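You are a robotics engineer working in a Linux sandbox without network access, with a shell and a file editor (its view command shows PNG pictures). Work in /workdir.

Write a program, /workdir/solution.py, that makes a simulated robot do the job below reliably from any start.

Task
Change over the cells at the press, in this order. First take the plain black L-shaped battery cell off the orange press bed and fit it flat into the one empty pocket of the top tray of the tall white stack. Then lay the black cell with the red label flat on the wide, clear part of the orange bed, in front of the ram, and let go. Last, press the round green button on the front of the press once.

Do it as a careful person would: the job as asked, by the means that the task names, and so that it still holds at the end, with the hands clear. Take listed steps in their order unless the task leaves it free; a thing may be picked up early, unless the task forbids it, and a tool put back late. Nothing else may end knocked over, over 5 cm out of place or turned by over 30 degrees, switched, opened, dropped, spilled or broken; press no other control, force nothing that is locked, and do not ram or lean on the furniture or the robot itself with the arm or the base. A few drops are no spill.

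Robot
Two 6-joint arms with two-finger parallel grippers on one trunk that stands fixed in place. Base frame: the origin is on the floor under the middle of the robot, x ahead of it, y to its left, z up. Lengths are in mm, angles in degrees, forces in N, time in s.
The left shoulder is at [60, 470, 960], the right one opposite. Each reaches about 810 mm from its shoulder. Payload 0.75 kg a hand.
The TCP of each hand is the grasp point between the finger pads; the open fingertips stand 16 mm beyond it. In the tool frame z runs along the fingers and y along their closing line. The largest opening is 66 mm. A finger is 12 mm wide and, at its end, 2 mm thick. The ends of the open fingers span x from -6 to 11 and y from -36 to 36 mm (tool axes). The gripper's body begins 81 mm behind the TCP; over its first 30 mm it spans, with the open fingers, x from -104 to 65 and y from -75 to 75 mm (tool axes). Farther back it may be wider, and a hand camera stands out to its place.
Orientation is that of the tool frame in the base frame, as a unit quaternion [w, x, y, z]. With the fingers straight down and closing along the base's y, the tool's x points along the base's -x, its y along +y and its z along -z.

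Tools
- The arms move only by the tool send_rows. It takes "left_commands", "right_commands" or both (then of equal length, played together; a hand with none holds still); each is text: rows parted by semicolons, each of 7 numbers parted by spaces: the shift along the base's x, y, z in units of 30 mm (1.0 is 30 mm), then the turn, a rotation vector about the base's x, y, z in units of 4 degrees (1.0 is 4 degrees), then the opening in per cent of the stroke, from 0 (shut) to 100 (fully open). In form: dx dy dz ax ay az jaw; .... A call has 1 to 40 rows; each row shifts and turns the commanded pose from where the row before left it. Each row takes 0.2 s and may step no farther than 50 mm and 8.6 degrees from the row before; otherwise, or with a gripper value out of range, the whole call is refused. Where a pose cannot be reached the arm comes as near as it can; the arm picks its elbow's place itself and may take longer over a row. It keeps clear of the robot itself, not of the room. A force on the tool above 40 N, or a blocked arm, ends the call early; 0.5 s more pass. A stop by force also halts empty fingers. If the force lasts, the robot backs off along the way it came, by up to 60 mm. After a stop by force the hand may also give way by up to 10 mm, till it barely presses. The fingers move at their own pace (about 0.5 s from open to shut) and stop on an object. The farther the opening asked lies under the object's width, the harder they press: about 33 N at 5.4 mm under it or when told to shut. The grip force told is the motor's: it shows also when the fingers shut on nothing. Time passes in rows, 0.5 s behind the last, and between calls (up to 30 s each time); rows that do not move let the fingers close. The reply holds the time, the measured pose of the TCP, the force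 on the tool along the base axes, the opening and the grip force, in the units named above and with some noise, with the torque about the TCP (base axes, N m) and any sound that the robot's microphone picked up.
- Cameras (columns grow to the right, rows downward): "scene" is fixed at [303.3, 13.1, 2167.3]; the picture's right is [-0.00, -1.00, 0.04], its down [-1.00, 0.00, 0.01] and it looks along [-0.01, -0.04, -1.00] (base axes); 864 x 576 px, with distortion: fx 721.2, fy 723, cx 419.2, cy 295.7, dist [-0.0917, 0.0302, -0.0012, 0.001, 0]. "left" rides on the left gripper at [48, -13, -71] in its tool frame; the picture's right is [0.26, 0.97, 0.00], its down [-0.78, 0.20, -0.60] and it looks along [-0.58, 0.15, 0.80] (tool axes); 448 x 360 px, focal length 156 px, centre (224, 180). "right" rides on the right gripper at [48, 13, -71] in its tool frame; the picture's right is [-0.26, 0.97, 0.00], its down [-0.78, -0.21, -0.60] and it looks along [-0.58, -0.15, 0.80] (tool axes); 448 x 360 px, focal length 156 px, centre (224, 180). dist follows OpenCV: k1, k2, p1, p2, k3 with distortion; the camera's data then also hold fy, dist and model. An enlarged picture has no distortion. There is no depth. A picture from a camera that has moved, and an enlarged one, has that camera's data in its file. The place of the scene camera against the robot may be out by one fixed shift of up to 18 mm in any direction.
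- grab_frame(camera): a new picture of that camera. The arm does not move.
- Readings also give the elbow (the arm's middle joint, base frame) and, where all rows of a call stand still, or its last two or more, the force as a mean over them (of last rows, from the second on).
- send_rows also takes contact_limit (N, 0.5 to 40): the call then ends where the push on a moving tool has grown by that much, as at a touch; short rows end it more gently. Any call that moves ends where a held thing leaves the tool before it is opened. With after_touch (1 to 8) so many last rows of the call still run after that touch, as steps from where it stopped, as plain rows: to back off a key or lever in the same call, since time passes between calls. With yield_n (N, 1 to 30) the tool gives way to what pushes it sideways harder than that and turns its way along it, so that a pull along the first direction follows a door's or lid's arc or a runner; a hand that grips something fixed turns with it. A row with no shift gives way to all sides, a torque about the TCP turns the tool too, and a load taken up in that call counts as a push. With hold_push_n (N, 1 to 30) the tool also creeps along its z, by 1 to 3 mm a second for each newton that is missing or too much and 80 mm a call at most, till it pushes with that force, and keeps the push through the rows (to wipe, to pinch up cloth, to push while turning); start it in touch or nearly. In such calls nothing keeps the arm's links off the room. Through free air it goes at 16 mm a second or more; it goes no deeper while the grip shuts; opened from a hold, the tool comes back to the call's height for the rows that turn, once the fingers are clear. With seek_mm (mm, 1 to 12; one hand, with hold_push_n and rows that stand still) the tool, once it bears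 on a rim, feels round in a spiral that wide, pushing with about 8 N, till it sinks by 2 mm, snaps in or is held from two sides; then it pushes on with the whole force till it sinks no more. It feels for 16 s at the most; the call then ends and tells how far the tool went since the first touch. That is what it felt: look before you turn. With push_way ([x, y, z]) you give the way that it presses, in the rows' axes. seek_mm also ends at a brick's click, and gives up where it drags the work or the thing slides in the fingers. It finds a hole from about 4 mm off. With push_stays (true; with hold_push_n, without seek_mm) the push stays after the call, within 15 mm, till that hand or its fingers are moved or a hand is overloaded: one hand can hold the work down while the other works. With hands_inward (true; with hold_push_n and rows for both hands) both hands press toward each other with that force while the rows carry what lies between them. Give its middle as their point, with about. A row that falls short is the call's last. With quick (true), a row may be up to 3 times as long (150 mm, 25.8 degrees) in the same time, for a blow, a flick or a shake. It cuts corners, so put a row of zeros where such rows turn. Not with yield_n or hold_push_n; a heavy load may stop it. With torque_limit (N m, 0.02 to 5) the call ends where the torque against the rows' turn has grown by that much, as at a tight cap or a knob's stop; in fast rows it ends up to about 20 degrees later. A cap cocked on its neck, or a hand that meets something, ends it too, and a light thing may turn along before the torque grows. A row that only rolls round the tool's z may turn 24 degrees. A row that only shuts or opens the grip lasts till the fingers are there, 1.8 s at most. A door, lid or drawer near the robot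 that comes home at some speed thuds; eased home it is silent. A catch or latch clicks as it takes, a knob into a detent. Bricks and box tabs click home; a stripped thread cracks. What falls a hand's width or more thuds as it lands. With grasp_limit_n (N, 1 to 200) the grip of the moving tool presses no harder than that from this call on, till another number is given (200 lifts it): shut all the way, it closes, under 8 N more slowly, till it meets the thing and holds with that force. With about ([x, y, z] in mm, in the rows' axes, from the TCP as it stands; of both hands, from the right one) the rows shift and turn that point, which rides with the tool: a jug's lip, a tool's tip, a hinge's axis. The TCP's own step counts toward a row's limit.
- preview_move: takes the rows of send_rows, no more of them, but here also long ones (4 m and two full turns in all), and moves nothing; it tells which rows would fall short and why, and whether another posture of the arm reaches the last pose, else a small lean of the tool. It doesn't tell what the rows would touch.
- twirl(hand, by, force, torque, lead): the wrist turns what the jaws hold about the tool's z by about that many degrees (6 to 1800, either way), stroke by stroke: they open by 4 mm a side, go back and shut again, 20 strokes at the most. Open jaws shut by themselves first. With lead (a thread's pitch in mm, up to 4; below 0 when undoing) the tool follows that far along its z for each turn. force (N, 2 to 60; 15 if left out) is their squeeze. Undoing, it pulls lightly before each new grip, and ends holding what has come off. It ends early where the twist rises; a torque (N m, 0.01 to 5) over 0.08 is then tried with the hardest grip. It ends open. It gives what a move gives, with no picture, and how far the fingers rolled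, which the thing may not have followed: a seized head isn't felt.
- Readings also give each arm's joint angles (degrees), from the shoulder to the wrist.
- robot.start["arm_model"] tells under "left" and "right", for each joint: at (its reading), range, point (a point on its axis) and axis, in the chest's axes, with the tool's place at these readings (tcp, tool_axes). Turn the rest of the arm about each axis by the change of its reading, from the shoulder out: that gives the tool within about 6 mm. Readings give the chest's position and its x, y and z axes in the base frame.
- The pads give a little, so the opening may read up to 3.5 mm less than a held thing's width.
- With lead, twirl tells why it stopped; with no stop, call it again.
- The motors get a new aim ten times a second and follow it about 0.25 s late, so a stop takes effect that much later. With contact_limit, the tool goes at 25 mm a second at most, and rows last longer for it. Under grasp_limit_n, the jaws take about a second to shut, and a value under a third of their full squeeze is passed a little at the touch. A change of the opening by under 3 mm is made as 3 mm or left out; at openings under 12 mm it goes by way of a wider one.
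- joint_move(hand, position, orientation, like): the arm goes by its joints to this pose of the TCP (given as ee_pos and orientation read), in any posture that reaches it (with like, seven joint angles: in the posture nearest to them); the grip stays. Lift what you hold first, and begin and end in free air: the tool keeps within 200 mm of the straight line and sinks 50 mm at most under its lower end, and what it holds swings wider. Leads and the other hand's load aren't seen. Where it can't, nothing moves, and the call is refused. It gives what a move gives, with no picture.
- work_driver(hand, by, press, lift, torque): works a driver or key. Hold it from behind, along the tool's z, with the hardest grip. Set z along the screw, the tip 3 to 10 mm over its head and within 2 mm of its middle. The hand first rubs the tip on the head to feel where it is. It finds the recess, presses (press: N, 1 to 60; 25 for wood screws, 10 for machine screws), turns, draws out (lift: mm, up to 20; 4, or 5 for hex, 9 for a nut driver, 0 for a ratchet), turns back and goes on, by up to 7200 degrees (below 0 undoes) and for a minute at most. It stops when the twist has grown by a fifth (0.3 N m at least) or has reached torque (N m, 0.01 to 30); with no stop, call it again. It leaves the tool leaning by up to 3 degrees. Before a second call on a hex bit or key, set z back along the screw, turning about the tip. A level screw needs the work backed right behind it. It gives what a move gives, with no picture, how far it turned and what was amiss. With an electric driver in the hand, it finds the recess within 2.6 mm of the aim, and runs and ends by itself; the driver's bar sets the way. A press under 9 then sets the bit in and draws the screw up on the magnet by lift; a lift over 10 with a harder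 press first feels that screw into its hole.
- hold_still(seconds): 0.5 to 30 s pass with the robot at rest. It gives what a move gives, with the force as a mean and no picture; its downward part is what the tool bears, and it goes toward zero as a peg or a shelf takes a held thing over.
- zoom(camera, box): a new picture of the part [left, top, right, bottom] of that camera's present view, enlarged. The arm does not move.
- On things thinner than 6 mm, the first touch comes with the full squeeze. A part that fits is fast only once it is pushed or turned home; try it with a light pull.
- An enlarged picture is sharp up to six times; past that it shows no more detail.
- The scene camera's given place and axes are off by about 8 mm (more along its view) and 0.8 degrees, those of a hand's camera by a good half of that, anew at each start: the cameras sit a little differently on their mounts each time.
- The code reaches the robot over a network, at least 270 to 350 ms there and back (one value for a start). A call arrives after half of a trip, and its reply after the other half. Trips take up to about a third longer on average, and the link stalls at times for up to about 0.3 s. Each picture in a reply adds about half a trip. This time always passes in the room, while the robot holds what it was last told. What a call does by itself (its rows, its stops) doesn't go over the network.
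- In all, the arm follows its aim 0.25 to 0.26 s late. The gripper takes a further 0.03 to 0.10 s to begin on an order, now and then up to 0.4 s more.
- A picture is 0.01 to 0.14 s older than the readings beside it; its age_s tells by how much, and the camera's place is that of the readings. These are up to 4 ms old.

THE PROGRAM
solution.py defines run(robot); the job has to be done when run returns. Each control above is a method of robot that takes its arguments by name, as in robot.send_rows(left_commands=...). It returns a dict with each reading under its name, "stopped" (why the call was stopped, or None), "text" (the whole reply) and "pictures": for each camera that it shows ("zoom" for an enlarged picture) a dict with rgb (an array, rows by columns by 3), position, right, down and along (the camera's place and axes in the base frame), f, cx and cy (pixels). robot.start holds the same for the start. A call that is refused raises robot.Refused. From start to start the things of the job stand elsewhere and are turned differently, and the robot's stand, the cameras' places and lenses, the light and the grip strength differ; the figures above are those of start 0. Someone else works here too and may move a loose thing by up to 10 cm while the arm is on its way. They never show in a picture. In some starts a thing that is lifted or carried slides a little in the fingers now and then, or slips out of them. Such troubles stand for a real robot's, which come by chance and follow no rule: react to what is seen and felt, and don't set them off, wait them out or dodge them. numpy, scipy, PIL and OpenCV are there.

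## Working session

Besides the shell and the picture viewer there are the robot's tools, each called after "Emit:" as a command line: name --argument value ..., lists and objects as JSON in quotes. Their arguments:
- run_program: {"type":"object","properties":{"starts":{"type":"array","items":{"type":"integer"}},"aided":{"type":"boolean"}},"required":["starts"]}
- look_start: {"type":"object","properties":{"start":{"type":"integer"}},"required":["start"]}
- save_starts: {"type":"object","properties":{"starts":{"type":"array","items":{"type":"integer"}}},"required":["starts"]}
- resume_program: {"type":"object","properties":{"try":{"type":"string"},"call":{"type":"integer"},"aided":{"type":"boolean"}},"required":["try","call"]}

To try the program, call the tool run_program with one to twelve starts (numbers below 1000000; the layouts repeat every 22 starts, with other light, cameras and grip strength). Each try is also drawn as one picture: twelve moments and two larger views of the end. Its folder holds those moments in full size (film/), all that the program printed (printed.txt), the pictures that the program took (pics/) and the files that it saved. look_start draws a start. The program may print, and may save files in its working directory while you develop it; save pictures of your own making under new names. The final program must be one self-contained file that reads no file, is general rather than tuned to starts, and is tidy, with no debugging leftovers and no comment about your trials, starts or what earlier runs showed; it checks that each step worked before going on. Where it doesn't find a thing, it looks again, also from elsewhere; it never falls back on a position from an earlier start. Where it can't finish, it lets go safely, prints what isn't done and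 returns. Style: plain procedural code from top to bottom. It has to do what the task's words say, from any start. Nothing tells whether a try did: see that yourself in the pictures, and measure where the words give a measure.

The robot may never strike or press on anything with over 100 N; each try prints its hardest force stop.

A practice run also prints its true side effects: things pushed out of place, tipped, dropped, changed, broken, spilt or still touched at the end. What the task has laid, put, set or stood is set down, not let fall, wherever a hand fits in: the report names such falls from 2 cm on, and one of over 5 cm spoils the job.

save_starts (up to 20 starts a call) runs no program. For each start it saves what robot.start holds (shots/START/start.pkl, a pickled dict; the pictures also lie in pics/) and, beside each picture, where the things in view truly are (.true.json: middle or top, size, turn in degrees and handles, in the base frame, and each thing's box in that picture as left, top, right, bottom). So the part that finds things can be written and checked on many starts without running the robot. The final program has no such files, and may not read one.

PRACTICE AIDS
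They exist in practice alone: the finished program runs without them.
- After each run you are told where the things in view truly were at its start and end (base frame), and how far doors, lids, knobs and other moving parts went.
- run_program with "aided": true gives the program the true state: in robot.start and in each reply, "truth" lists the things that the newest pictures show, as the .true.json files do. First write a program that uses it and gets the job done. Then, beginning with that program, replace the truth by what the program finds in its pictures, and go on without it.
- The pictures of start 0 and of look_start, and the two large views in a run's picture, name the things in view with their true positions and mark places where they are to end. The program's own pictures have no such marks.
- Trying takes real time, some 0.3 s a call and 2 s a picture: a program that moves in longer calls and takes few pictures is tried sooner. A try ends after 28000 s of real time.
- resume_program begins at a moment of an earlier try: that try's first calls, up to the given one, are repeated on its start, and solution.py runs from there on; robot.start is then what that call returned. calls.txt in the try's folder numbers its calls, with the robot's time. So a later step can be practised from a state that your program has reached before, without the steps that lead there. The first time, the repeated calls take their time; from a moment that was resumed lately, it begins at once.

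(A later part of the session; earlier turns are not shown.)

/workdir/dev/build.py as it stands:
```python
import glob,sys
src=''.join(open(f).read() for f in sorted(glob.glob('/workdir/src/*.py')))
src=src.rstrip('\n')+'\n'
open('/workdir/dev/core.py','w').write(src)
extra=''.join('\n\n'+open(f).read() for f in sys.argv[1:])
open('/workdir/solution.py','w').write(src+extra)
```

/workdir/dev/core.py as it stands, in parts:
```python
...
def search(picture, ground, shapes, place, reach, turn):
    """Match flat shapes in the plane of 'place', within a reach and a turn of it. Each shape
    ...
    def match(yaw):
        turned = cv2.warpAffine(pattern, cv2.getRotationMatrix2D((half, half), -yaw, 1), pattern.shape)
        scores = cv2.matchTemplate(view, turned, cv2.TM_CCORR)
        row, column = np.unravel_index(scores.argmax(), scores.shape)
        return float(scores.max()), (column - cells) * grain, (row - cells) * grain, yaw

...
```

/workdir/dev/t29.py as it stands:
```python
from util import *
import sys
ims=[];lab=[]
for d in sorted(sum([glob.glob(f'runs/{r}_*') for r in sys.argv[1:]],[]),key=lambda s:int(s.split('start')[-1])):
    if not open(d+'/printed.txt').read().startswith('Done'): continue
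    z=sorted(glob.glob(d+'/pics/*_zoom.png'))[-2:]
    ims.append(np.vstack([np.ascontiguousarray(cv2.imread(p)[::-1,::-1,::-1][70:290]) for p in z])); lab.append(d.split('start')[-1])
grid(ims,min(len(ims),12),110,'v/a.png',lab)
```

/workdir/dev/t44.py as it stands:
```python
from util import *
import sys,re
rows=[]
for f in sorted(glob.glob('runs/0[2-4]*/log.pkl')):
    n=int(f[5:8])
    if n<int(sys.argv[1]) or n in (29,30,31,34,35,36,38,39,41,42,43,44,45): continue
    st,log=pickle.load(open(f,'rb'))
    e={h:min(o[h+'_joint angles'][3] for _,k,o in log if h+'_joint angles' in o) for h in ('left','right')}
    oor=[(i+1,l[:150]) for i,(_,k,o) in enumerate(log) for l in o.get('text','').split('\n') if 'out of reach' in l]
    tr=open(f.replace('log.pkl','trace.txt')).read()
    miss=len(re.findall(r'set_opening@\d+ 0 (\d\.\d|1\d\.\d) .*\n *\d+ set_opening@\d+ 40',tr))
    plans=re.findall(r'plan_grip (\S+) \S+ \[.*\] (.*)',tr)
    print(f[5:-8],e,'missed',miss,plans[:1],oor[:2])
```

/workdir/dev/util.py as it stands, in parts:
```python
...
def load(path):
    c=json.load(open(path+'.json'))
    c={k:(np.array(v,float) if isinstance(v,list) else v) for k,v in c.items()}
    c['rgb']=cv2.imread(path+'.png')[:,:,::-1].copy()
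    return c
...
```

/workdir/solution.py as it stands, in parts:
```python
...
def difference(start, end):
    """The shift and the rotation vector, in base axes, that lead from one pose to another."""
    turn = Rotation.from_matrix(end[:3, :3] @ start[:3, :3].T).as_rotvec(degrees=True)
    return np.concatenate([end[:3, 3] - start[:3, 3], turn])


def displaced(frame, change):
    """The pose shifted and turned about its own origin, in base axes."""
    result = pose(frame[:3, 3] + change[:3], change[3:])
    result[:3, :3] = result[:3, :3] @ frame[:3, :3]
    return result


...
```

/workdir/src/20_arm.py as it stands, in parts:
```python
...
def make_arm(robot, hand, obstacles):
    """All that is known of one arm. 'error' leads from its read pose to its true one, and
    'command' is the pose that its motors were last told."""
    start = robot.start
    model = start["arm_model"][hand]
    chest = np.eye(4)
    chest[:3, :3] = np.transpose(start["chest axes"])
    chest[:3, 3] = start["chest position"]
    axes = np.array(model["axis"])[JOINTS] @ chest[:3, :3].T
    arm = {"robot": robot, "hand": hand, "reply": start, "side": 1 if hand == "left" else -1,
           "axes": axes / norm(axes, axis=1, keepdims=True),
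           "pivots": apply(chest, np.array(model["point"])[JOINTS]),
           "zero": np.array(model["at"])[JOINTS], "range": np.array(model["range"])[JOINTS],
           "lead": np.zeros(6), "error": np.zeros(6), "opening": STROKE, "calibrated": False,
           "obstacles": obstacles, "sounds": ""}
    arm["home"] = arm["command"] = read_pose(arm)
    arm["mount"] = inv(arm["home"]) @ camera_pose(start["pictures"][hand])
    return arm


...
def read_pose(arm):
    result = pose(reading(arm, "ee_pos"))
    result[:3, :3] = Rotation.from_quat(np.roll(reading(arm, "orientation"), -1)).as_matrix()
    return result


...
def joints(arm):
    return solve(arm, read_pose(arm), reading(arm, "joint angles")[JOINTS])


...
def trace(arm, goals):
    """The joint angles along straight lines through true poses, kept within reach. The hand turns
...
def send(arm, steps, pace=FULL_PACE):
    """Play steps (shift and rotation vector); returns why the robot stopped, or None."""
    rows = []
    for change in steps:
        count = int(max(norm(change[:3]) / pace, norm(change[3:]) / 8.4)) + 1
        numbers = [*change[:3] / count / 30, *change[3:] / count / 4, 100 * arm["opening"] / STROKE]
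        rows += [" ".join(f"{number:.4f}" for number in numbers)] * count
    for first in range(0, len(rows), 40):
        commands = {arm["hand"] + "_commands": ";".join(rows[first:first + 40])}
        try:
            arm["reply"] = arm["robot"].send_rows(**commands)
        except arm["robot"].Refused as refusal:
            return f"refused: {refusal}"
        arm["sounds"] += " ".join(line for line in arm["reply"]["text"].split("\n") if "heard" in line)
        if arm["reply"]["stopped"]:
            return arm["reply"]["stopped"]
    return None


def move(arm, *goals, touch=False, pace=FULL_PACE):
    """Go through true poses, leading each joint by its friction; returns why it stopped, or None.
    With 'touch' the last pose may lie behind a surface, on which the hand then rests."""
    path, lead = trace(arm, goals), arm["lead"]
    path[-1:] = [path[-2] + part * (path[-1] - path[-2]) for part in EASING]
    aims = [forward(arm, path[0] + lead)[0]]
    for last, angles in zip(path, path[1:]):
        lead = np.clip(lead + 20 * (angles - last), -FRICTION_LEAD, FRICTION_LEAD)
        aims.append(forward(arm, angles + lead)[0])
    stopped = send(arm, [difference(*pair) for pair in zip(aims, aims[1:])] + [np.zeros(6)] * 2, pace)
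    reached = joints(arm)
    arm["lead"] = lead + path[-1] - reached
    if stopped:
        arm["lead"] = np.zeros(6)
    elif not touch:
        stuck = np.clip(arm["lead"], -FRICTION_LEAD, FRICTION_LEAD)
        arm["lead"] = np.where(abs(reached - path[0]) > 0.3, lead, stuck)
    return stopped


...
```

```bash
cd /workdir; python3 - <<'E'
import pickle,glob,re
for f in sorted(glob.glob('runs/0[2-4]*/log.pkl')):
    if int(f[5:8]) not in (22,28,33,40): continue
    st,log=pickle.load(open(f,'rb')); tr=open(f.replace('log.pkl','trace.txt')).read().split('\n')
    for i,(n,k,o) in enumerate(log):
        if 'out of reach' in o.get('text',''):
            t0=[x[2]['clock'] for x in log[:i] if 'clock' in x[2]][-1]
            nxt=[l for l in tr if re.match(r' *(%d|%d) move'%(i+1,i+2),l)]
            print(f[5:-8],len(list(k.values())[0].split(';')),'rows',round(o['clock']-t0,1),'s',re.search(r'can: (row \d+)',o['text'])[1],[re.search(r'miss \[.*?\]',l)[0] for l in nxt])
E
```

```text
022_start20 37 rows 8.0 s row 32 ['miss [-0.8 -2.6 20.7 -1.7 -0.8 -0.5]', 'miss [-1.3 -1.9 -1.3 -0.2 0. -0.1]']
022_start20 7 rows 2.2 s row 4 ['miss [ 4.8 0.8 2.6 -0. 0. -0.2]']
022_start21 36 rows 8.0 s row 32 ['miss [-2.5 -3. 17.2 -1.9 -1. -0.6]', 'miss [ 0.9 -1.2 -1.2 -0. 0.1 -0.2]']
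022_start23 37 rows 8.3 s row 34 ['miss [-2.3 -1.6 9. -1.9 -0.7 -0.7]', 'miss [ 0.5 -1. -1.1 -0.3 -0. 0. ]']
028_start33 36 rows 8.0 s row 32 ['miss [-1.6 -1.8 22.6 -2.8 -1.5 -0.7]', 'miss [ 0.6 -1.3 -1.4 0.4 0.3 -0.2]']
028_start33 8 rows 1.8 s row 5 ['miss [ 6.1 1.2 1.9 -0.3 -0.1 0.3]']
028_start34 36 rows 7.6 s row 31 ['miss [-0.3 -1.4 27.5 -2.6 -1.3 -0.8]', 'miss [ 0.1 -0.5 -1.2 0.1 0.1 -0.3]']
028_start34 8 rows 1.8 s row 5 ['miss [ 5.3 1.9 1.8 -0.2 -0.3 0.3]']
033_start43 36 rows 8.0 s row 32 ['miss [-2.6 -2.5 18.1 -2.3 -0.9 -0.4]', 'miss [ 1.5 -1. -2.2 -0.2 0.1 -0.2]']
040_start64 35 rows 8.0 s row 31 ['miss [-1.8 -1.7 20.9 -2.5 -1.2 -0.7]', 'miss [-0.8 0.1 -1.2 -0.4 -0. -0. ]']
040_start65 36 rows 7.9 s row 32 ['miss [-1.6 -2.1 17.6 -2.1 -1.1 -0.7]', 'miss [ 2.2 -3.1 -1.8 -0. 0. -0.2]']
040_start66 37 rows 8.5 s row 34 ['miss [-2. -2.4 8.2 -2.1 -0.9 -0.7]', 'miss [ 0.3 0.9 -0.8 0.3 0.3 -0.1]']
040_start68 37 rows 7.9 s row 32 ['miss [-1.8 -3.4 24.6 -2.3 -1.1 -0.7]', 'miss [ 0.4 -0.3 -3.2 -0.3 0.1 -0.1]']
```

```bash
cd /workdir; python3 - <<'E'
def sub(f,a,b):
    s=open('/workdir/src/'+f).read(); assert s.count(a)==1,(f,a,s.count(a)); open('/workdir/src/'+f,'w').write(s.replace(a,b))
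sub('20_arm.py',"""'command' is the pose that its motors were last told.""","""'command' holds the orientation that its motors were last told.""")
sub('20_arm.py','''    """Play steps (shift and rotation vector); returns why the robot stopped, or None."""''','''    """Play steps (shift and rotation vector); returns whether they were cut short."""''')
sub('20_arm.py','''            arm["reply"] = arm["robot"].send_rows(**commands)
        except arm["robot"].Refused as refusal:
            return f"refused: {refusal}"
        arm["sounds"] += " ".join(line for line in arm["reply"]["text"].split("\\n") if "heard" in line)
        if arm["reply"]["stopped"]:
            return arm["reply"]["stopped"]
    return None
''','''            reply = arm["reply"] = arm["robot"].send_rows(**commands)
        except arm["robot"].Refused:
            return True
        arm["sounds"] += " ".join(line for line in reply["text"].split("\\n") if "heard" in line)
        if reply["stopped"] or "out of reach" in reply["text"]:
            return True
    return False
''')
sub('20_arm.py','''    """Go through true poses, leading each joint by its friction; returns why it stopped, or None.''','''    """Go through true poses, leading each joint by its friction; returns whether it was stopped.''')
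sub('20_arm.py','''    stopped = send(arm, [difference(*pair) for pair in zip(aims, aims[1:])] + [np.zeros(6)] * 2, pace)
    reached = joints(arm)
    arm["lead"] = lead + path[-1] - reached
    if stopped:
        arm["lead"] = np.zeros(6)
''','''    sag = difference(aims[0], arm["command"])
    aims = [displaced(aim, sag) for aim in aims]
    stopped = send(arm, [difference(*pair) for pair in zip(aims, aims[1:])] + [np.zeros(6)] * 2, pace)
    reached = joints(arm)
    arm["lead"], arm["command"] = lead + path[-1] - reached, aims[-1]
    if stopped:
        arm["lead"], arm["command"] = np.zeros(6), read_pose(arm)
''')
E
python3 dev/build.py dev/wrap.py; sed -n '/^def send/,/^def clearance/p' solution.py
```

```text
def send(arm, steps, pace=FULL_PACE):
    """Play steps (shift and rotation vector); returns whether they were cut short."""
    rows = []
    for change in steps:
        count = int(max(norm(change[:3]) / pace, norm(change[3:]) / 8.4)) + 1
        numbers = [*change[:3] / count / 30, *change[3:] / count / 4, 100 * arm["opening"] / STROKE]
        rows += [" ".join(f"{number:.4f}" for number in numbers)] * count
    for first in range(0, len(rows), 40):
        commands = {arm["hand"] + "_commands": ";".join(rows[first:first + 40])}
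        try:
            reply = arm["reply"] = arm["robot"].send_rows(**commands)
        except arm["robot"].Refused:
            return True
        arm["sounds"] += " ".join(line for line in reply["text"].split("\n") if "heard" in line)
        if reply["stopped"] or "out of reach" in reply["text"]:
            return True
    return False


def move(arm, *goals, touch=False, pace=FULL_PACE):
    """Go through true poses, leading each joint by its friction; returns whether it was stopped.
    With 'touch' the last pose may lie behind a surface, on which the hand then rests."""
    path, lead = trace(arm, goals), arm["lead"]
    path[-1:] = [path[-2] + part * (path[-1] - path[-2]) for part in EASING]
    aims = [forward(arm, path[0] + lead)[0]]
    for last, angles in zip(path, path[1:]):
        lead = np.clip(lead + 20 * (angles - last), -FRICTION_LEAD, FRICTION_LEAD)
        aims.append(forward(arm, angles + lead)[0])
    sag = difference(aims[0], arm["command"])
    aims = [displaced(aim, sag) for aim in aims]
    stopped = send(arm, [difference(*pair) for pair in zip(aims, aims[1:])] + [np.zeros(6)] * 2, pace)
    reached = joints(arm)
    arm["lead"], arm["command"] = lead + path[-1] - reached, aims[-1]
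    if stopped:
        arm["lead"], arm["command"] = np.zeros(6), read_pose(arm)
    elif not touch:
        stuck = np.clip(arm["lead"], -FRICTION_LEAD, FRICTION_LEAD)
        arm["lead"] = np.where(abs(reached - path[0]) > 0.3, lead, stuck)
    return stopped


def back_off(arm, shift):
    """Draw the hand back slowly and straight. A lead for friction would make it waver."""
    aim = pose(shift) @ forward(arm, joints(arm) + arm["lead"])[0]
    stopped = send(arm, [np.append(shift, [0, 0, 0])], RELEASE_PACE)
    arm["lead"] = np.zeros(6) if stopped else solve(arm, aim, joints(arm)) - joints(arm)


def clearance(arm, points):
```

Emit:
run_program --starts '[80,82,36,35,63,71]' --aided true

```text
start 80: the program ran to its end; ended at 211 s after 83 calls; force stops 0; side effects: none; picture: runs/053_start80/film.png
truly, at the start (base frame, mm): battery cell middle [432.0, 38.0, 877.0], turned -110.0 degrees; top tray middle right pocket top [429.0, 251.0, 860.0], turned -89.0 degrees; red-flagged battery cell middle [390.0, -290.0, 762.0], turned -90.0 degrees; orange press bed top [425.0, 48.0, 875.0], turned -90.0 degrees; green press button middle [368.0, -60.0, 836.0], slid to -0.0 (shut 0.0, open 3.0); cell tabs middle [368.0, 219.0, 863.0], turned to 12.7 degrees (shut 0.0, open 20.0); battery cell middle [330.0, 249.0, 862.0], turned -89.0 degrees; cell tabs middle [364.0, 343.0, 863.0], turned to 17.4 degrees (shut 0.0, open 20.0); cell tabs middle [456.0, -3.0, 878.0], turned to 18.0 degrees (shut 0.0, open 20.0); cell tray middle [426.0, 313.0, 861.0], turned -89.0 degrees; counter reset button middle [371.0, -8.0, 836.0], slid to -0.0 (shut 0.0, open 2.0); cell tray middle [426.0, 313.0, 852.0], turned -89.0 degrees; battery cell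 middle [327.0, 373.0, 862.0], turned -88.0 degrees; cell tray middle [426.0, 313.0, 842.0], turned -89.0 degrees; press ram middle [529.0, 0.0, 931.0], slid to 0.0 (shut 0.0, open 10.0); battery cell middle [527.0, 253.0, 862.0], turned -89.0 degrees
truly, at the end (base frame, mm): battery cell middle [430.0, 250.0, 862.0], turned -89.0 degrees; top tray middle right pocket top [431.0, 251.0, 860.0], turned -88.0 degrees; red-flagged battery cell middle [424.0, 47.0, 877.0], turned -90.0 degrees; orange press bed top [425.0, 48.0, 875.0], turned -90.0 degrees; green press button middle [368.0, -60.0, 836.0], slid to -0.0 (shut 0.0, open 3.0); battery cell middle [329.0, 372.0, 862.0], turned -88.0 degrees; battery cell middle [427.0, 375.0, 862.0], turned -88.0 degrees; cell tabs middle [367.0, 342.0, 863.0], turned to 17.4 degrees (shut 0.0, open 20.0); cell tabs middle [465.0, 345.0, 863.0], turned to 17.4 degrees (shut 0.0, open 20.0); cell tray middle [428.0, 313.0, 861.0], turned -88.0 degrees; cell tray middle [427.0, 312.0, 852.0], turned -88.0 degrees; battery cell middle [526.0, 377.0, 862.0], turned -89.0 degrees; cell tray middle [426.0, 313.0, 842.0], turned -89.0 degrees; cell tray middle [426.0, 313.0, 833.0], turned -89.0 degrees; cell tray middle [426.0, 313.0, 823.0], turned -89.0 degrees; cell tray middle [426.0, 313.0, 814.0], turned -88.0 degrees
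truly, parts that move: green press button slides from 0 (shut) to 3 (open) mm: -0 at the start, -0 to 3 on the way, -0 at the end; cell tabs turns from 0 (shut) to 20 (open) degrees: 12.7 at the start, 12.7 to 12.7 on the way, 12.7 at the end; cell tabs turns from 0 (shut) to 20 (open) degrees: 17.4 at the start, 17.4 to 17.4 on the way, 17.4 at the end; cell tabs turns from 0 (shut) to 20 (open) degrees: 18 at the start, 18 to 18 on the way, 18 at the end; counter reset button slides from 0 (shut) to 2 (open) mm: -0 at the start, -0 to -0 on the way, -0 at the end; press ram slides from 0 (shut) to 10 (open) mm: 0 at the start, 0 to 0 on the way, 0 at the end; press power switch turns from -22 (shut) to 22 (open) degrees: 22 at the start, 22 to 22 on the way, 22 at the end; cell tabs turns from 0 (shut) to 20 (open) degrees: 17.4 at the start, 17.4 to 17.4 on the way, 17.4 at the end
Done.

start 82: the program ran to its end; ended at 218 s after 82 calls; force stops 0; side effects: none; picture: runs/053_start82/film.png
truly, at the start (base frame, mm): battery cell middle [421.0, 62.0, 877.0], turned -7.0 degrees; top tray middle right pocket top [429.0, 251.0, 860.0], turned -89.0 degrees; red-flagged battery cell middle [390.0, -290.0, 762.0], turned -90.0 degrees; orange press bed top [425.0, 48.0, 875.0], turned -90.0 degrees; green press button middle [368.0, -60.0, 836.0], slid to -0.0 (shut 0.0, open 3.0); battery cell middle [330.0, 249.0, 862.0], turned -89.0 degrees; cell tabs middle [368.0, 219.0, 863.0], turned to 12.7 degrees (shut 0.0, open 20.0); press power switch middle [348.0, -70.0, 789.0], turned to 22.0 degrees (shut -22.0, open 22.0); press ram middle [529.0, 0.0, 931.0], slid to 0.0 (shut 0.0, open 10.0); cell tabs middle [456.0, 95.0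, 878.0], turned to 18.0 degrees (shut 0.0, open 20.0); cell tabs middle [364.0, 343.0, 863.0], turned to 17.4 degrees (shut 0.0, open 20.0); battery cell middle [327.0, 372.0, 862.0], turned -89.0 degrees; cell tray middle [426.0, 313.0, 861.0], turned -89.0 degrees; cell tray middle [426.0, 313.0, 852.0], turned -89.0 degrees; cell tabs middle [427.0, -321.0, 762.0], turned to -0.0 degrees (shut 0.0, open 20.0); cell tray middle [426.0, 313.0, 842.0], turned -89.0 degrees
truly, at the end (base frame, mm): battery cell middle [428.0, 251.0, 862.0], turned -89.0 degrees; top tray middle right pocket top [430.0, 251.0, 860.0], turned -89.0 degrees; red-flagged battery cell middle [426.0, 47.0, 877.0], turned -90.0 degrees; orange press bed top [425.0, 48.0, 875.0], turned -90.0 degrees; green press button middle [368.0, -60.0, 836.0], slid to -0.0 (shut 0.0, open 3.0); battery cell middle [327.0, 373.0, 862.0], turned -89.0 degrees; battery cell middle [426.0, 375.0, 862.0], turned -89.0 degrees; cell tabs middle [365.0, 343.0, 863.0], turned to 17.4 degrees (shut 0.0, open 20.0); cell tabs middle [464.0, 345.0, 863.0], turned to 17.4 degrees (shut 0.0, open 20.0); cell tray middle [427.0, 313.0, 861.0], turned -89.0 degrees; cell tray middle [428.0, 312.0, 852.0], turned -88.0 degrees; battery cell middle [525.0, 377.0, 862.0], turned -89.0 degrees; cell tray middle [427.0, 313.0, 842.0], turned -88.0 degrees; cell tray middle [426.0, 313.0, 833.0], turned -89.0 degrees; cell tray middle [426.0, 313.0, 823.0], turned -89.0 degrees; digital caliper middle [393.0, -390.0, 763.0], turned -167.0 degrees
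truly, parts that move: green press button slides from 0 (shut) to 3 (open) mm: -0 at the start, -0 to 3 on the way, -0 at the end; cell tabs turns from 0 (shut) to 20 (open) degrees: 12.7 at the start, 12.7 to 12.7 on the way, 12.7 at the end; press power switch turns from -22 (shut) to 22 (open) degrees: 22 at the start, 22 to 22 on the way, 22 at the end; press ram slides from 0 (shut) to 10 (open) mm: 0 at the start, 0 to 0 on the way, 0 at the end; cell tabs turns from 0 (shut) to 20 (open) degrees: 18 at the start, 18 to 18 on the way, 18 at the end; cell tabs turns from 0 (shut) to 20 (open) degrees: 17.4 at the start, 17.4 to 17.4 on the way, 17.4 at the end; cell tabs turns from 0 (shut) to 20 (open) degrees: -0 at the start, -0 to -0 on the way, -0 at the end; cell tabs turns from 0 (shut) to 20 (open) degrees: 17.4 at the start, 17.4 to 17.4 on the way, 17.4 at the end
Done.

start 36: the program ran to its end; ended at 222 s after 89 calls; force stops 0; side effects: none; picture: runs/053_start36/film.png
truly, at the start (base frame, mm): battery cell middle [432.0, 38.0, 877.0], turned -110.0 degrees; top tray middle right pocket top [429.0, 251.0, 860.0], turned -89.0 degrees; red-flagged battery cell middle [390.0, -290.0, 762.0], turned -90.0 degrees; orange press bed top [425.0, 48.0, 875.0], turned -90.0 degrees; green press button middle [368.0, -60.0, 836.0], slid to -0.0 (shut 0.0, open 3.0); cell tabs middle [368.0, 219.0, 863.0], turned to 12.7 degrees (shut 0.0, open 20.0); battery cell middle [330.0, 249.0, 862.0], turned -89.0 degrees; cell tabs middle [456.0, -4.0, 878.0], turned to 18.0 degrees (shut 0.0, open 20.0); press ram middle [529.0, 0.0, 931.0], slid to 0.0 (shut 0.0, open 10.0); press power switch middle [348.0, -70.0, 789.0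], turned to 22.0 degrees (shut -22.0, open 22.0); cell tray middle [426.0, 313.0, 861.0], turned -89.0 degrees; cell tabs middle [364.0, 343.0, 863.0], turned to 17.4 degrees (shut 0.0, open 20.0); cell tray middle [426.0, 313.0, 852.0], turned -89.0 degrees; battery cell middle [528.0, 253.0, 862.0], turned -89.0 degrees; cell tray middle [426.0, 313.0, 842.0], turned -89.0 degrees; cell tray middle [426.0, 313.0, 833.0], turned -89.0 degrees
truly, at the end (base frame, mm): battery cell middle [430.0, 250.0, 862.0], turned -89.0 degrees; top tray middle right pocket top [430.0, 251.0, 860.0], turned -88.0 degrees; red-flagged battery cell middle [427.0, 47.0, 877.0], turned -90.0 degrees; orange press bed top [425.0, 48.0, 875.0], turned -90.0 degrees; green press button middle [368.0, -60.0, 836.0], slid to -0.0 (shut 0.0, open 3.0); battery cell middle [427.0, 375.0, 862.0], turned -88.0 degrees; battery cell middle [327.0, 372.0, 862.0], turned -88.0 degrees; cell tabs middle [365.0, 343.0, 863.0], turned to 17.4 degrees (shut 0.0, open 20.0); cell tabs middle [464.0, 346.0, 863.0], turned to 17.4 degrees (shut 0.0, open 20.0); battery cell middle [525.0, 378.0, 862.0], turned -89.0 degrees; cell tray middle [427.0, 313.0, 861.0], turned -88.0 degrees; cell tray middle [427.0, 313.0, 852.0], turned -89.0 degrees; digital caliper middle [393.0, -390.0, 763.0], turned -167.0 degrees; cell tray middle [426.0, 313.0, 842.0], turned -89.0 degrees; cell tray middle [426.0, 313.0, 833.0], turned -89.0 degrees; caliper thumb wheel middle [439.0, -384.0, 766.0], turned to 38.2 degrees (shut 0.0, open 360.0)
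truly, parts that move: green press button slides from 0 (shut) to 3 (open) mm: -0 at the start, -0 to 3 on the way, -0 at the end; cell tabs turns from 0 (shut) to 20 (open) degrees: 12.7 at the start, 12.7 to 12.7 on the way, 12.7 at the end; cell tabs turns from 0 (shut) to 20 (open) degrees: 18 at the start, 18 to 18 on the way, 18 at the end; press ram slides from 0 (shut) to 10 (open) mm: 0 at the start, 0 to 0 on the way, 0 at the end; press power switch turns from -22 (shut) to 22 (open) degrees: 22 at the start, 22 to 22 on the way, 22 at the end; cell tabs turns from 0 (shut) to 20 (open) degrees: 17.4 at the start, 17.4 to 17.4 on the way, 17.4 at the end; cell tabs turns from 0 (shut) to 20 (open) degrees: 17.4 at the start, 17.4 to 17.4 on the way, 17.4 at the end; cell tabs turns from 0 (shut) to 20 (open) degrees: 16.5 at the start, 16.5 to 16.5 on the way, 16.5 at the end
Done.

start 35: the program ran to its end; ended at 218 s after 88 calls; force stops 0; side effects: none; picture: runs/053_start35/film.png
truly, at the start (base frame, mm): battery cell middle [405.0, 38.0, 877.0], turned 24.0 degrees; top tray middle right pocket top [429.0, 251.0, 860.0], turned -89.0 degrees; red-flagged battery cell middle [390.0, -290.0, 762.0], turned -90.0 degrees; orange press bed top [425.0, 48.0, 875.0], turned -90.0 degrees; green press button middle [368.0, -60.0, 836.0], slid to -0.0 (shut 0.0, open 3.0); cell tabs middle [418.0, 84.0, 878.0], turned to 18.0 degrees (shut 0.0, open 20.0); battery cell middle [330.0, 249.0, 862.0], turned -89.0 degrees; cell tabs middle [368.0, 219.0, 863.0], turned to 12.7 degrees (shut 0.0, open 20.0); press power switch middle [348.0, -70.0, 789.0], turned to 22.0 degrees (shut -22.0, open 22.0); press ram middle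 [529.0, 0.0, 931.0], slid to 0.0 (shut 0.0, open 10.0); cell tabs middle [364.0, 343.0, 863.0], turned to 17.4 degrees (shut 0.0, open 20.0); battery cell middle [327.0, 372.0, 862.0], turned -89.0 degrees; cell tray middle [426.0, 313.0, 861.0], turned -89.0 degrees; cell tray middle [426.0, 313.0, 852.0], turned -89.0 degrees; cell tray middle [426.0, 313.0, 842.0], turned -89.0 degrees; cell tabs middle [427.0, -321.0, 762.0], turned to -0.0 degrees (shut 0.0, open 20.0)
truly, at the end (base frame, mm): battery cell middle [429.0, 250.0, 862.0], turned -89.0 degrees; top tray middle right pocket top [431.0, 250.0, 860.0], turned -89.0 degrees; red-flagged battery cell middle [426.0, 46.0, 877.0], turned -90.0 degrees; orange press bed top [425.0, 48.0, 875.0], turned -90.0 degrees; green press button middle [368.0, -60.0, 836.0], slid to -0.0 (shut 0.0, open 3.0); battery cell middle [328.0, 372.0, 862.0], turned -88.0 degrees; battery cell middle [427.0, 374.0, 862.0], turned -88.0 degrees; cell tabs middle [366.0, 342.0, 863.0], turned to 17.4 degrees (shut 0.0, open 20.0); cell tabs middle [465.0, 344.0, 863.0], turned to 17.3 degrees (shut 0.0, open 20.0); battery cell middle [526.0, 376.0, 862.0], turned -89.0 degrees; digital caliper middle [393.0, -390.0, 763.0], turned -167.0 degrees; cell tray middle [428.0, 312.0, 861.0], turned -89.0 degrees; cell tray middle [428.0, 312.0, 852.0], turned -88.0 degrees; caliper thumb wheel middle [439.0, -384.0, 766.0], turned to 38.2 degrees (shut 0.0, open 360.0); cell tray middle [427.0, 313.0, 842.0], turned -88.0 degrees; caliper slider middle [483.0, -386.0, 769.0], slid to 4.0 (shut 0.0, open 190.0)
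truly, parts that move: green press button slides from 0 (shut) to 3 (open) mm: -0 at the start, -0 to 3 on the way, -0 at the end; cell tabs turns from 0 (shut) to 20 (open) degrees: 18 at the start, 18 to 18 on the way, 18 at the end; cell tabs turns from 0 (shut) to 20 (open) degrees: 12.7 at the start, 12.7 to 12.7 on the way, 12.7 at the end; press power switch turns from -22 (shut) to 22 (open) degrees: 22 at the start, 22 to 22 on the way, 22 at the end; press ram slides from 0 (shut) to 10 (open) mm: 0 at the start, 0 to 0 on the way, 0 at the end; cell tabs turns from 0 (shut) to 20 (open) degrees: 17.4 at the start, 17.4 to 17.4 on the way, 17.4 at the end; cell tabs turns from 0 (shut) to 20 (open) degrees: -0 at the start, -0 to -0 on the way, -0 at the end; cell tabs turns from 0 (shut) to 20 (open) degrees: 17.4 at the start, 17.4 to 17.4 on the way, 17.4 at the end
Done.

start 63: the program ran to its end; ended at 220 s after 94 calls; force stops 0; side effects: none; picture: runs/053_start63/film.png
truly, at the start (base frame, mm): battery cell middle [425.0, 41.0, 877.0], turned -146.0 degrees; top tray middle right pocket top [429.0, 251.0, 860.0], turned -89.0 degrees; red-flagged battery cell middle [390.0, -290.0, 762.0], turned -90.0 degrees; orange press bed top [425.0, 48.0, 875.0], turned -90.0 degrees; green press button middle [368.0, -60.0, 836.0], slid to -0.0 (shut 0.0, open 3.0); cell tabs middle [368.0, 219.0, 863.0], turned to 12.7 degrees (shut 0.0, open 20.0); battery cell middle [330.0, 249.0, 862.0], turned -89.0 degrees; cell tabs middle [420.0, -7.0, 878.0], turned to 18.0 degrees (shut 0.0, open 20.0); press ram middle [529.0, 0.0, 931.0], slid to 0.0 (shut 0.0, open 10.0); cell tray middle [426.0, 313.0, 861.0], turned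 -89.0 degrees; cell tabs middle [364.0, 343.0, 863.0], turned to 17.4 degrees (shut 0.0, open 20.0); cell tray middle [426.0, 313.0, 852.0], turned -89.0 degrees; battery cell middle [527.0, 253.0, 862.0], turned -89.0 degrees; cell tray middle [426.0, 313.0, 842.0], turned -89.0 degrees; cell tray middle [426.0, 313.0, 833.0], turned -89.0 degrees; battery cell middle [327.0, 373.0, 862.0], turned -88.0 degrees
truly, at the end (base frame, mm): battery cell middle [427.0, 252.0, 862.0], turned -89.0 degrees; top tray middle right pocket top [429.0, 251.0, 860.0], turned -89.0 degrees; red-flagged battery cell middle [426.0, 46.0, 877.0], turned -90.0 degrees; orange press bed top [425.0, 48.0, 875.0], turned -90.0 degrees; green press button middle [368.0, -60.0, 836.0], slid to -0.0 (shut 0.0, open 3.0); battery cell middle [326.0, 373.0, 862.0], turned -89.0 degrees; battery cell middle [425.0, 375.0, 862.0], turned -89.0 degrees; cell tabs middle [364.0, 343.0, 863.0], turned to 17.4 degrees (shut 0.0, open 20.0); cell tabs middle [463.0, 345.0, 863.0], turned to 17.4 degrees (shut 0.0, open 20.0); cell tray middle [426.0, 313.0, 861.0], turned -89.0 degrees; battery cell middle [524.0, 377.0, 862.0], turned -89.0 degrees; cell tray middle [427.0, 313.0, 852.0], turned -88.0 degrees; digital caliper middle [393.0, -389.0, 763.0], turned -167.0 degrees; cell tray middle [426.0, 313.0, 842.0], turned -89.0 degrees; cell tray middle [426.0, 313.0, 833.0], turned -89.0 degrees; caliper thumb wheel middle [439.0, -384.0, 766.0], turned to 38.2 degrees (shut 0.0, open 360.0)
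truly, parts that move: green press button slides from 0 (shut) to 3 (open) mm: -0 at the start, -0 to 3 on the way, -0 at the end; cell tabs turns from 0 (shut) to 20 (open) degrees: 12.7 at the start, 12.7 to 12.7 on the way, 12.7 at the end; cell tabs turns from 0 (shut) to 20 (open) degrees: 18 at the start, 18 to 18 on the way, 18 at the end; press ram slides from 0 (shut) to 10 (open) mm: 0 at the start, 0 to 0 on the way, 0 at the end; cell tabs turns from 0 (shut) to 20 (open) degrees: 17.4 at the start, 17.4 to 17.4 on the way, 17.4 at the end; press power switch turns from -22 (shut) to 22 (open) degrees: 22 at the start, 22 to 22 on the way, 22 at the end; cell tabs turns from 0 (shut) to 20 (open) degrees: 17.4 at the start, 17.4 to 17.4 on the way, 17.4 at the end; cell tabs turns from 0 (shut) to 20 (open) degrees: 17.4 at the start, 17.4 to 17.4 on the way, 17.4 at the end
Done.

start 71: the program ran to its end; ended at 203 s after 79 calls; force stops 0; side effects: none; picture: runs/053_start71/film.png
truly, at the start (base frame, mm): battery cell middle [431.0, 56.0, 877.0], turned -85.0 degrees; top tray middle right pocket top [429.0, 251.0, 860.0], turned -89.0 degrees; red-flagged battery cell middle [391.0, -263.0, 762.0], turned -179.0 degrees; orange press bed top [425.0, 48.0, 875.0], turned -90.0 degrees; green press button middle [368.0, -60.0, 836.0], slid to -0.0 (shut 0.0, open 3.0); cell tabs middle [368.0, 219.0, 863.0], turned to 12.7 degrees (shut 0.0, open 20.0); battery cell middle [330.0, 249.0, 862.0], turned -89.0 degrees; cell tabs middle [471.0, 29.0, 878.0], turned to 18.0 degrees (shut 0.0, open 20.0); press ram middle [529.0, 0.0, 931.0], slid to 0.0 (shut 0.0, open 10.0); press power switch middle [348.0, -70.0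, 789.0], turned to 22.0 degrees (shut -22.0, open 22.0); cell tabs middle [364.0, 343.0, 863.0], turned to 17.4 degrees (shut 0.0, open 20.0); cell tray middle [426.0, 313.0, 861.0], turned -89.0 degrees; battery cell middle [327.0, 372.0, 862.0], turned -89.0 degrees; cell tray middle [426.0, 313.0, 852.0], turned -89.0 degrees; cell tray middle [426.0, 313.0, 842.0], turned -89.0 degrees; battery cell middle [528.0, 253.0, 862.0], turned -89.0 degrees
truly, at the end (base frame, mm): battery cell middle [428.0, 249.0, 862.0], turned -89.0 degrees; top tray middle right pocket top [430.0, 250.0, 860.0], turned -89.0 degrees; red-flagged battery cell middle [425.0, 48.0, 877.0], turned -90.0 degrees; orange press bed top [425.0, 48.0, 875.0], turned -90.0 degrees; green press button middle [368.0, -60.0, 836.0], slid to -0.0 (shut 0.0, open 3.0); battery cell middle [328.0, 372.0, 862.0], turned -89.0 degrees; battery cell middle [427.0, 374.0, 862.0], turned -88.0 degrees; cell tabs middle [366.0, 342.0, 863.0], turned to 17.4 degrees (shut 0.0, open 20.0); cell tabs middle [465.0, 344.0, 863.0], turned to 17.4 degrees (shut 0.0, open 20.0); cell tray middle [428.0, 312.0, 861.0], turned -89.0 degrees; battery cell middle [526.0, 376.0, 862.0], turned -89.0 degrees; cell tray middle [428.0, 312.0, 852.0], turned -88.0 degrees; cell tray middle [427.0, 313.0, 842.0], turned -88.0 degrees; digital caliper middle [393.0, -390.0, 763.0], turned -167.0 degrees; cell tray middle [426.0, 313.0, 833.0], turned -89.0 degrees; cell tray middle [426.0, 313.0, 823.0], turned -89.0 degrees
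truly, parts that move: green press button slides from 0 (shut) to 3 (open) mm: -0 at the start, -0 to 2.9 on the way, -0 at the end; cell tabs turns from 0 (shut) to 20 (open) degrees: 12.7 at the start, 12.7 to 12.7 on the way, 12.7 at the end; cell tabs turns from 0 (shut) to 20 (open) degrees: 18 at the start, 18 to 18 on the way, 18 at the end; press ram slides from 0 (shut) to 10 (open) mm: 0 at the start, 0 to 0 on the way, 0 at the end; press power switch turns from -22 (shut) to 22 (open) degrees: 22 at the start, 22 to 22 on the way, 22 at the end; cell tabs turns from 0 (shut) to 20 (open) degrees: 17.4 at the start, 17.4 to 17.4 on the way, 17.4 at the end; cell tabs turns from 0 (shut) to 20 (open) degrees: 17.4 at the start, 17.4 to 17.4 on the way, 17.4 at the end; cell tabs turns from 0 (shut) to 20 (open) degrees: 16.5 at the start, 16.5 to 16.5 on the way, 16.5 at the end
Done.
```

```bash
cd /workdir; python3 dev/t44.py 53 | cut -c1-150; python3 - <<'E'
import glob,re,numpy as np
for pat in ('0[24][08]','047','053'):
    R=[]
    for f in glob.glob('runs/%s_*/trace.txt'%pat):
        last={}
        L=open(f).read().split('\n')
        for i,l in enumerate(L):
            m=re.search(r'move@\d+ ([lr])T? \[(.*?)\] miss \[(.*?)\]',l)
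            if m:
                g=[float(x) for x in m[2].split()]; ms=np.array([float(x) for x in m[3].split()])
                if m[1] in last and 'STOP' not in L[i-1]:
                    d=abs((g[3]-last[m[1]]+180)%360-180); R.append((d,np.linalg.norm(ms[3:5]),np.linalg.norm(ms[:2]),abs(ms[2])))
                last[m[1]]=g[3]
    R=np.array(R)
    for a,b in ((0,10),(10,60),(60,181)):
        s=R[(R[:,0]>=a)&(R[:,0]<b)]; print(pat,a,b,len(s),'tilt',np.percentile(s[:,1],[50,90,100]).round(1),'xy',np.percentile(s[:,2],[50,90,100]).round(1),'z',np.percentile(s[:,3],[50,90,100]).round(1))
E
python3 dev/t29.py 053; grep -h calibrate runs/053_*/trace.txt
```

```text
0[24][08] 0 10 730 tilt [0.3 0.8 2.3] xy [ 1.3  3.9 14.7] z [ 1.4  5.8 13.6]
0[24][08] 10 60 163 tilt [0.6 1.4 2.3] xy [3.1 5.2 7.6] z [ 3.9 11.6 16.4]
0[24][08] 60 181 94 tilt [2.1 3.2 5. ] xy [2.4 3.5 6.5] z [ 3.4 12.6 27.5]
047 0 10 61 tilt [0.3 0.7 1.6] xy [1.3 4.3 5.6] z [ 1.2  4.9 17. ]
047 10 60 13 tilt [0.5 1.1 1.2] xy [3.2 5.  5.6] z [ 6.4 12.1 17.8]
047 60 181 8 tilt [1.9 2.7 3.1] xy [2.2 3.3 3.6] z [ 5.5 11.  14.2]
053 0 10 170 tilt [0.3 0.9 2.8] xy [ 1.7  4.5 13.8] z [ 1.6  5.6 13.1]
053 10 60 41 tilt [1.3 2.1 3. ] xy [2.7 5.6 6.6] z [ 6.3 12.4 20.4]
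053 60 181 25 tilt [2.2 2.6 2.9] xy [2.  3.9 5.7] z [ 3.4 11.9 18.5]
 8 calibrate_camera True [ 44.9 -12.6 -65.6] 0.99/70
 42 calibrate_camera True [ 45.2 10.3 -65.2] 0.68/49
 8 calibrate_camera True [ 53.3 -13.3 -79.9] 0.67/48
 43 calibrate_camera True [ 50.8 16.6 -71.9] 0.79/57
 8 calibrate_camera True [ 43.9 -11.4 -71.5] 0.89/64
 50 calibrate_camera True [ 46.9 15.8 -68.3] 0.77/55
 8 calibrate_camera True [ 48.7 -11.9 -68.4] 0.94/68
 38 calibrate_camera True [ 48. 13.8 -74.8] 0.88/63
 8 calibrate_camera True [ 47.6 -13. -75.9] 0.88/63
 38 calibrate_camera True [ 48.5 13. -71.4] 0.85/61
 8 calibrate_camera True [ 40.8 -16.2 -63.3] 0.86/57
 41 calibrate_camera True [ 43.8 6.5 -69.6] 0.75/54
```

View /workdir/v/a.png

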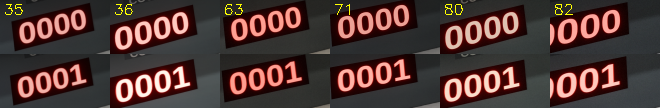

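```bash
cd /workdir; python3 dev/build.py; wc solution.py; ls src dev | head -80; ls runs | tail -5
```

```text
 1015  6057 45945 solution.py
dev:
R.npy
base.py
build.py
calib.pkl
cand.py
core.py
final_032.py
final_037.py
final_046.py
grid.py
hy.py
mk7.sh
mont.py
mountL.npy
off.py
pocket.pkl
replay.py
sh.npy
strip.py
strip2.py
strip3.py
strip4.py
strip5.py
sub.py
sum.py
summ.py
t1.py
t10.py
t11.py
t12.py
t13.py
t14.py
t15.py
t16.py
t17.py
t18.py
t19.py
t2.py
t20.py
t21.py
t22.py
t23.py
t24.py
t25.py
t26.py
t27.py
t28.py
t29.py
t3.py
t30.py
t31.py
t32.py
t33.py
t34.py
t35.py
t4.py
t40.py
t41.py
t42.py
t43.py
t44.py
t45.py
t46.py
t5.py
t6.py
t7.py
t8.py
t9.py
trayfits.pkl
util.py
vis0.py
wrap.py
x1.py
x10.py
x11.py
x2.py
x3.py
x4.py
x5.py
053_start36
053_start63
053_start71
053_start80
053_start82
```

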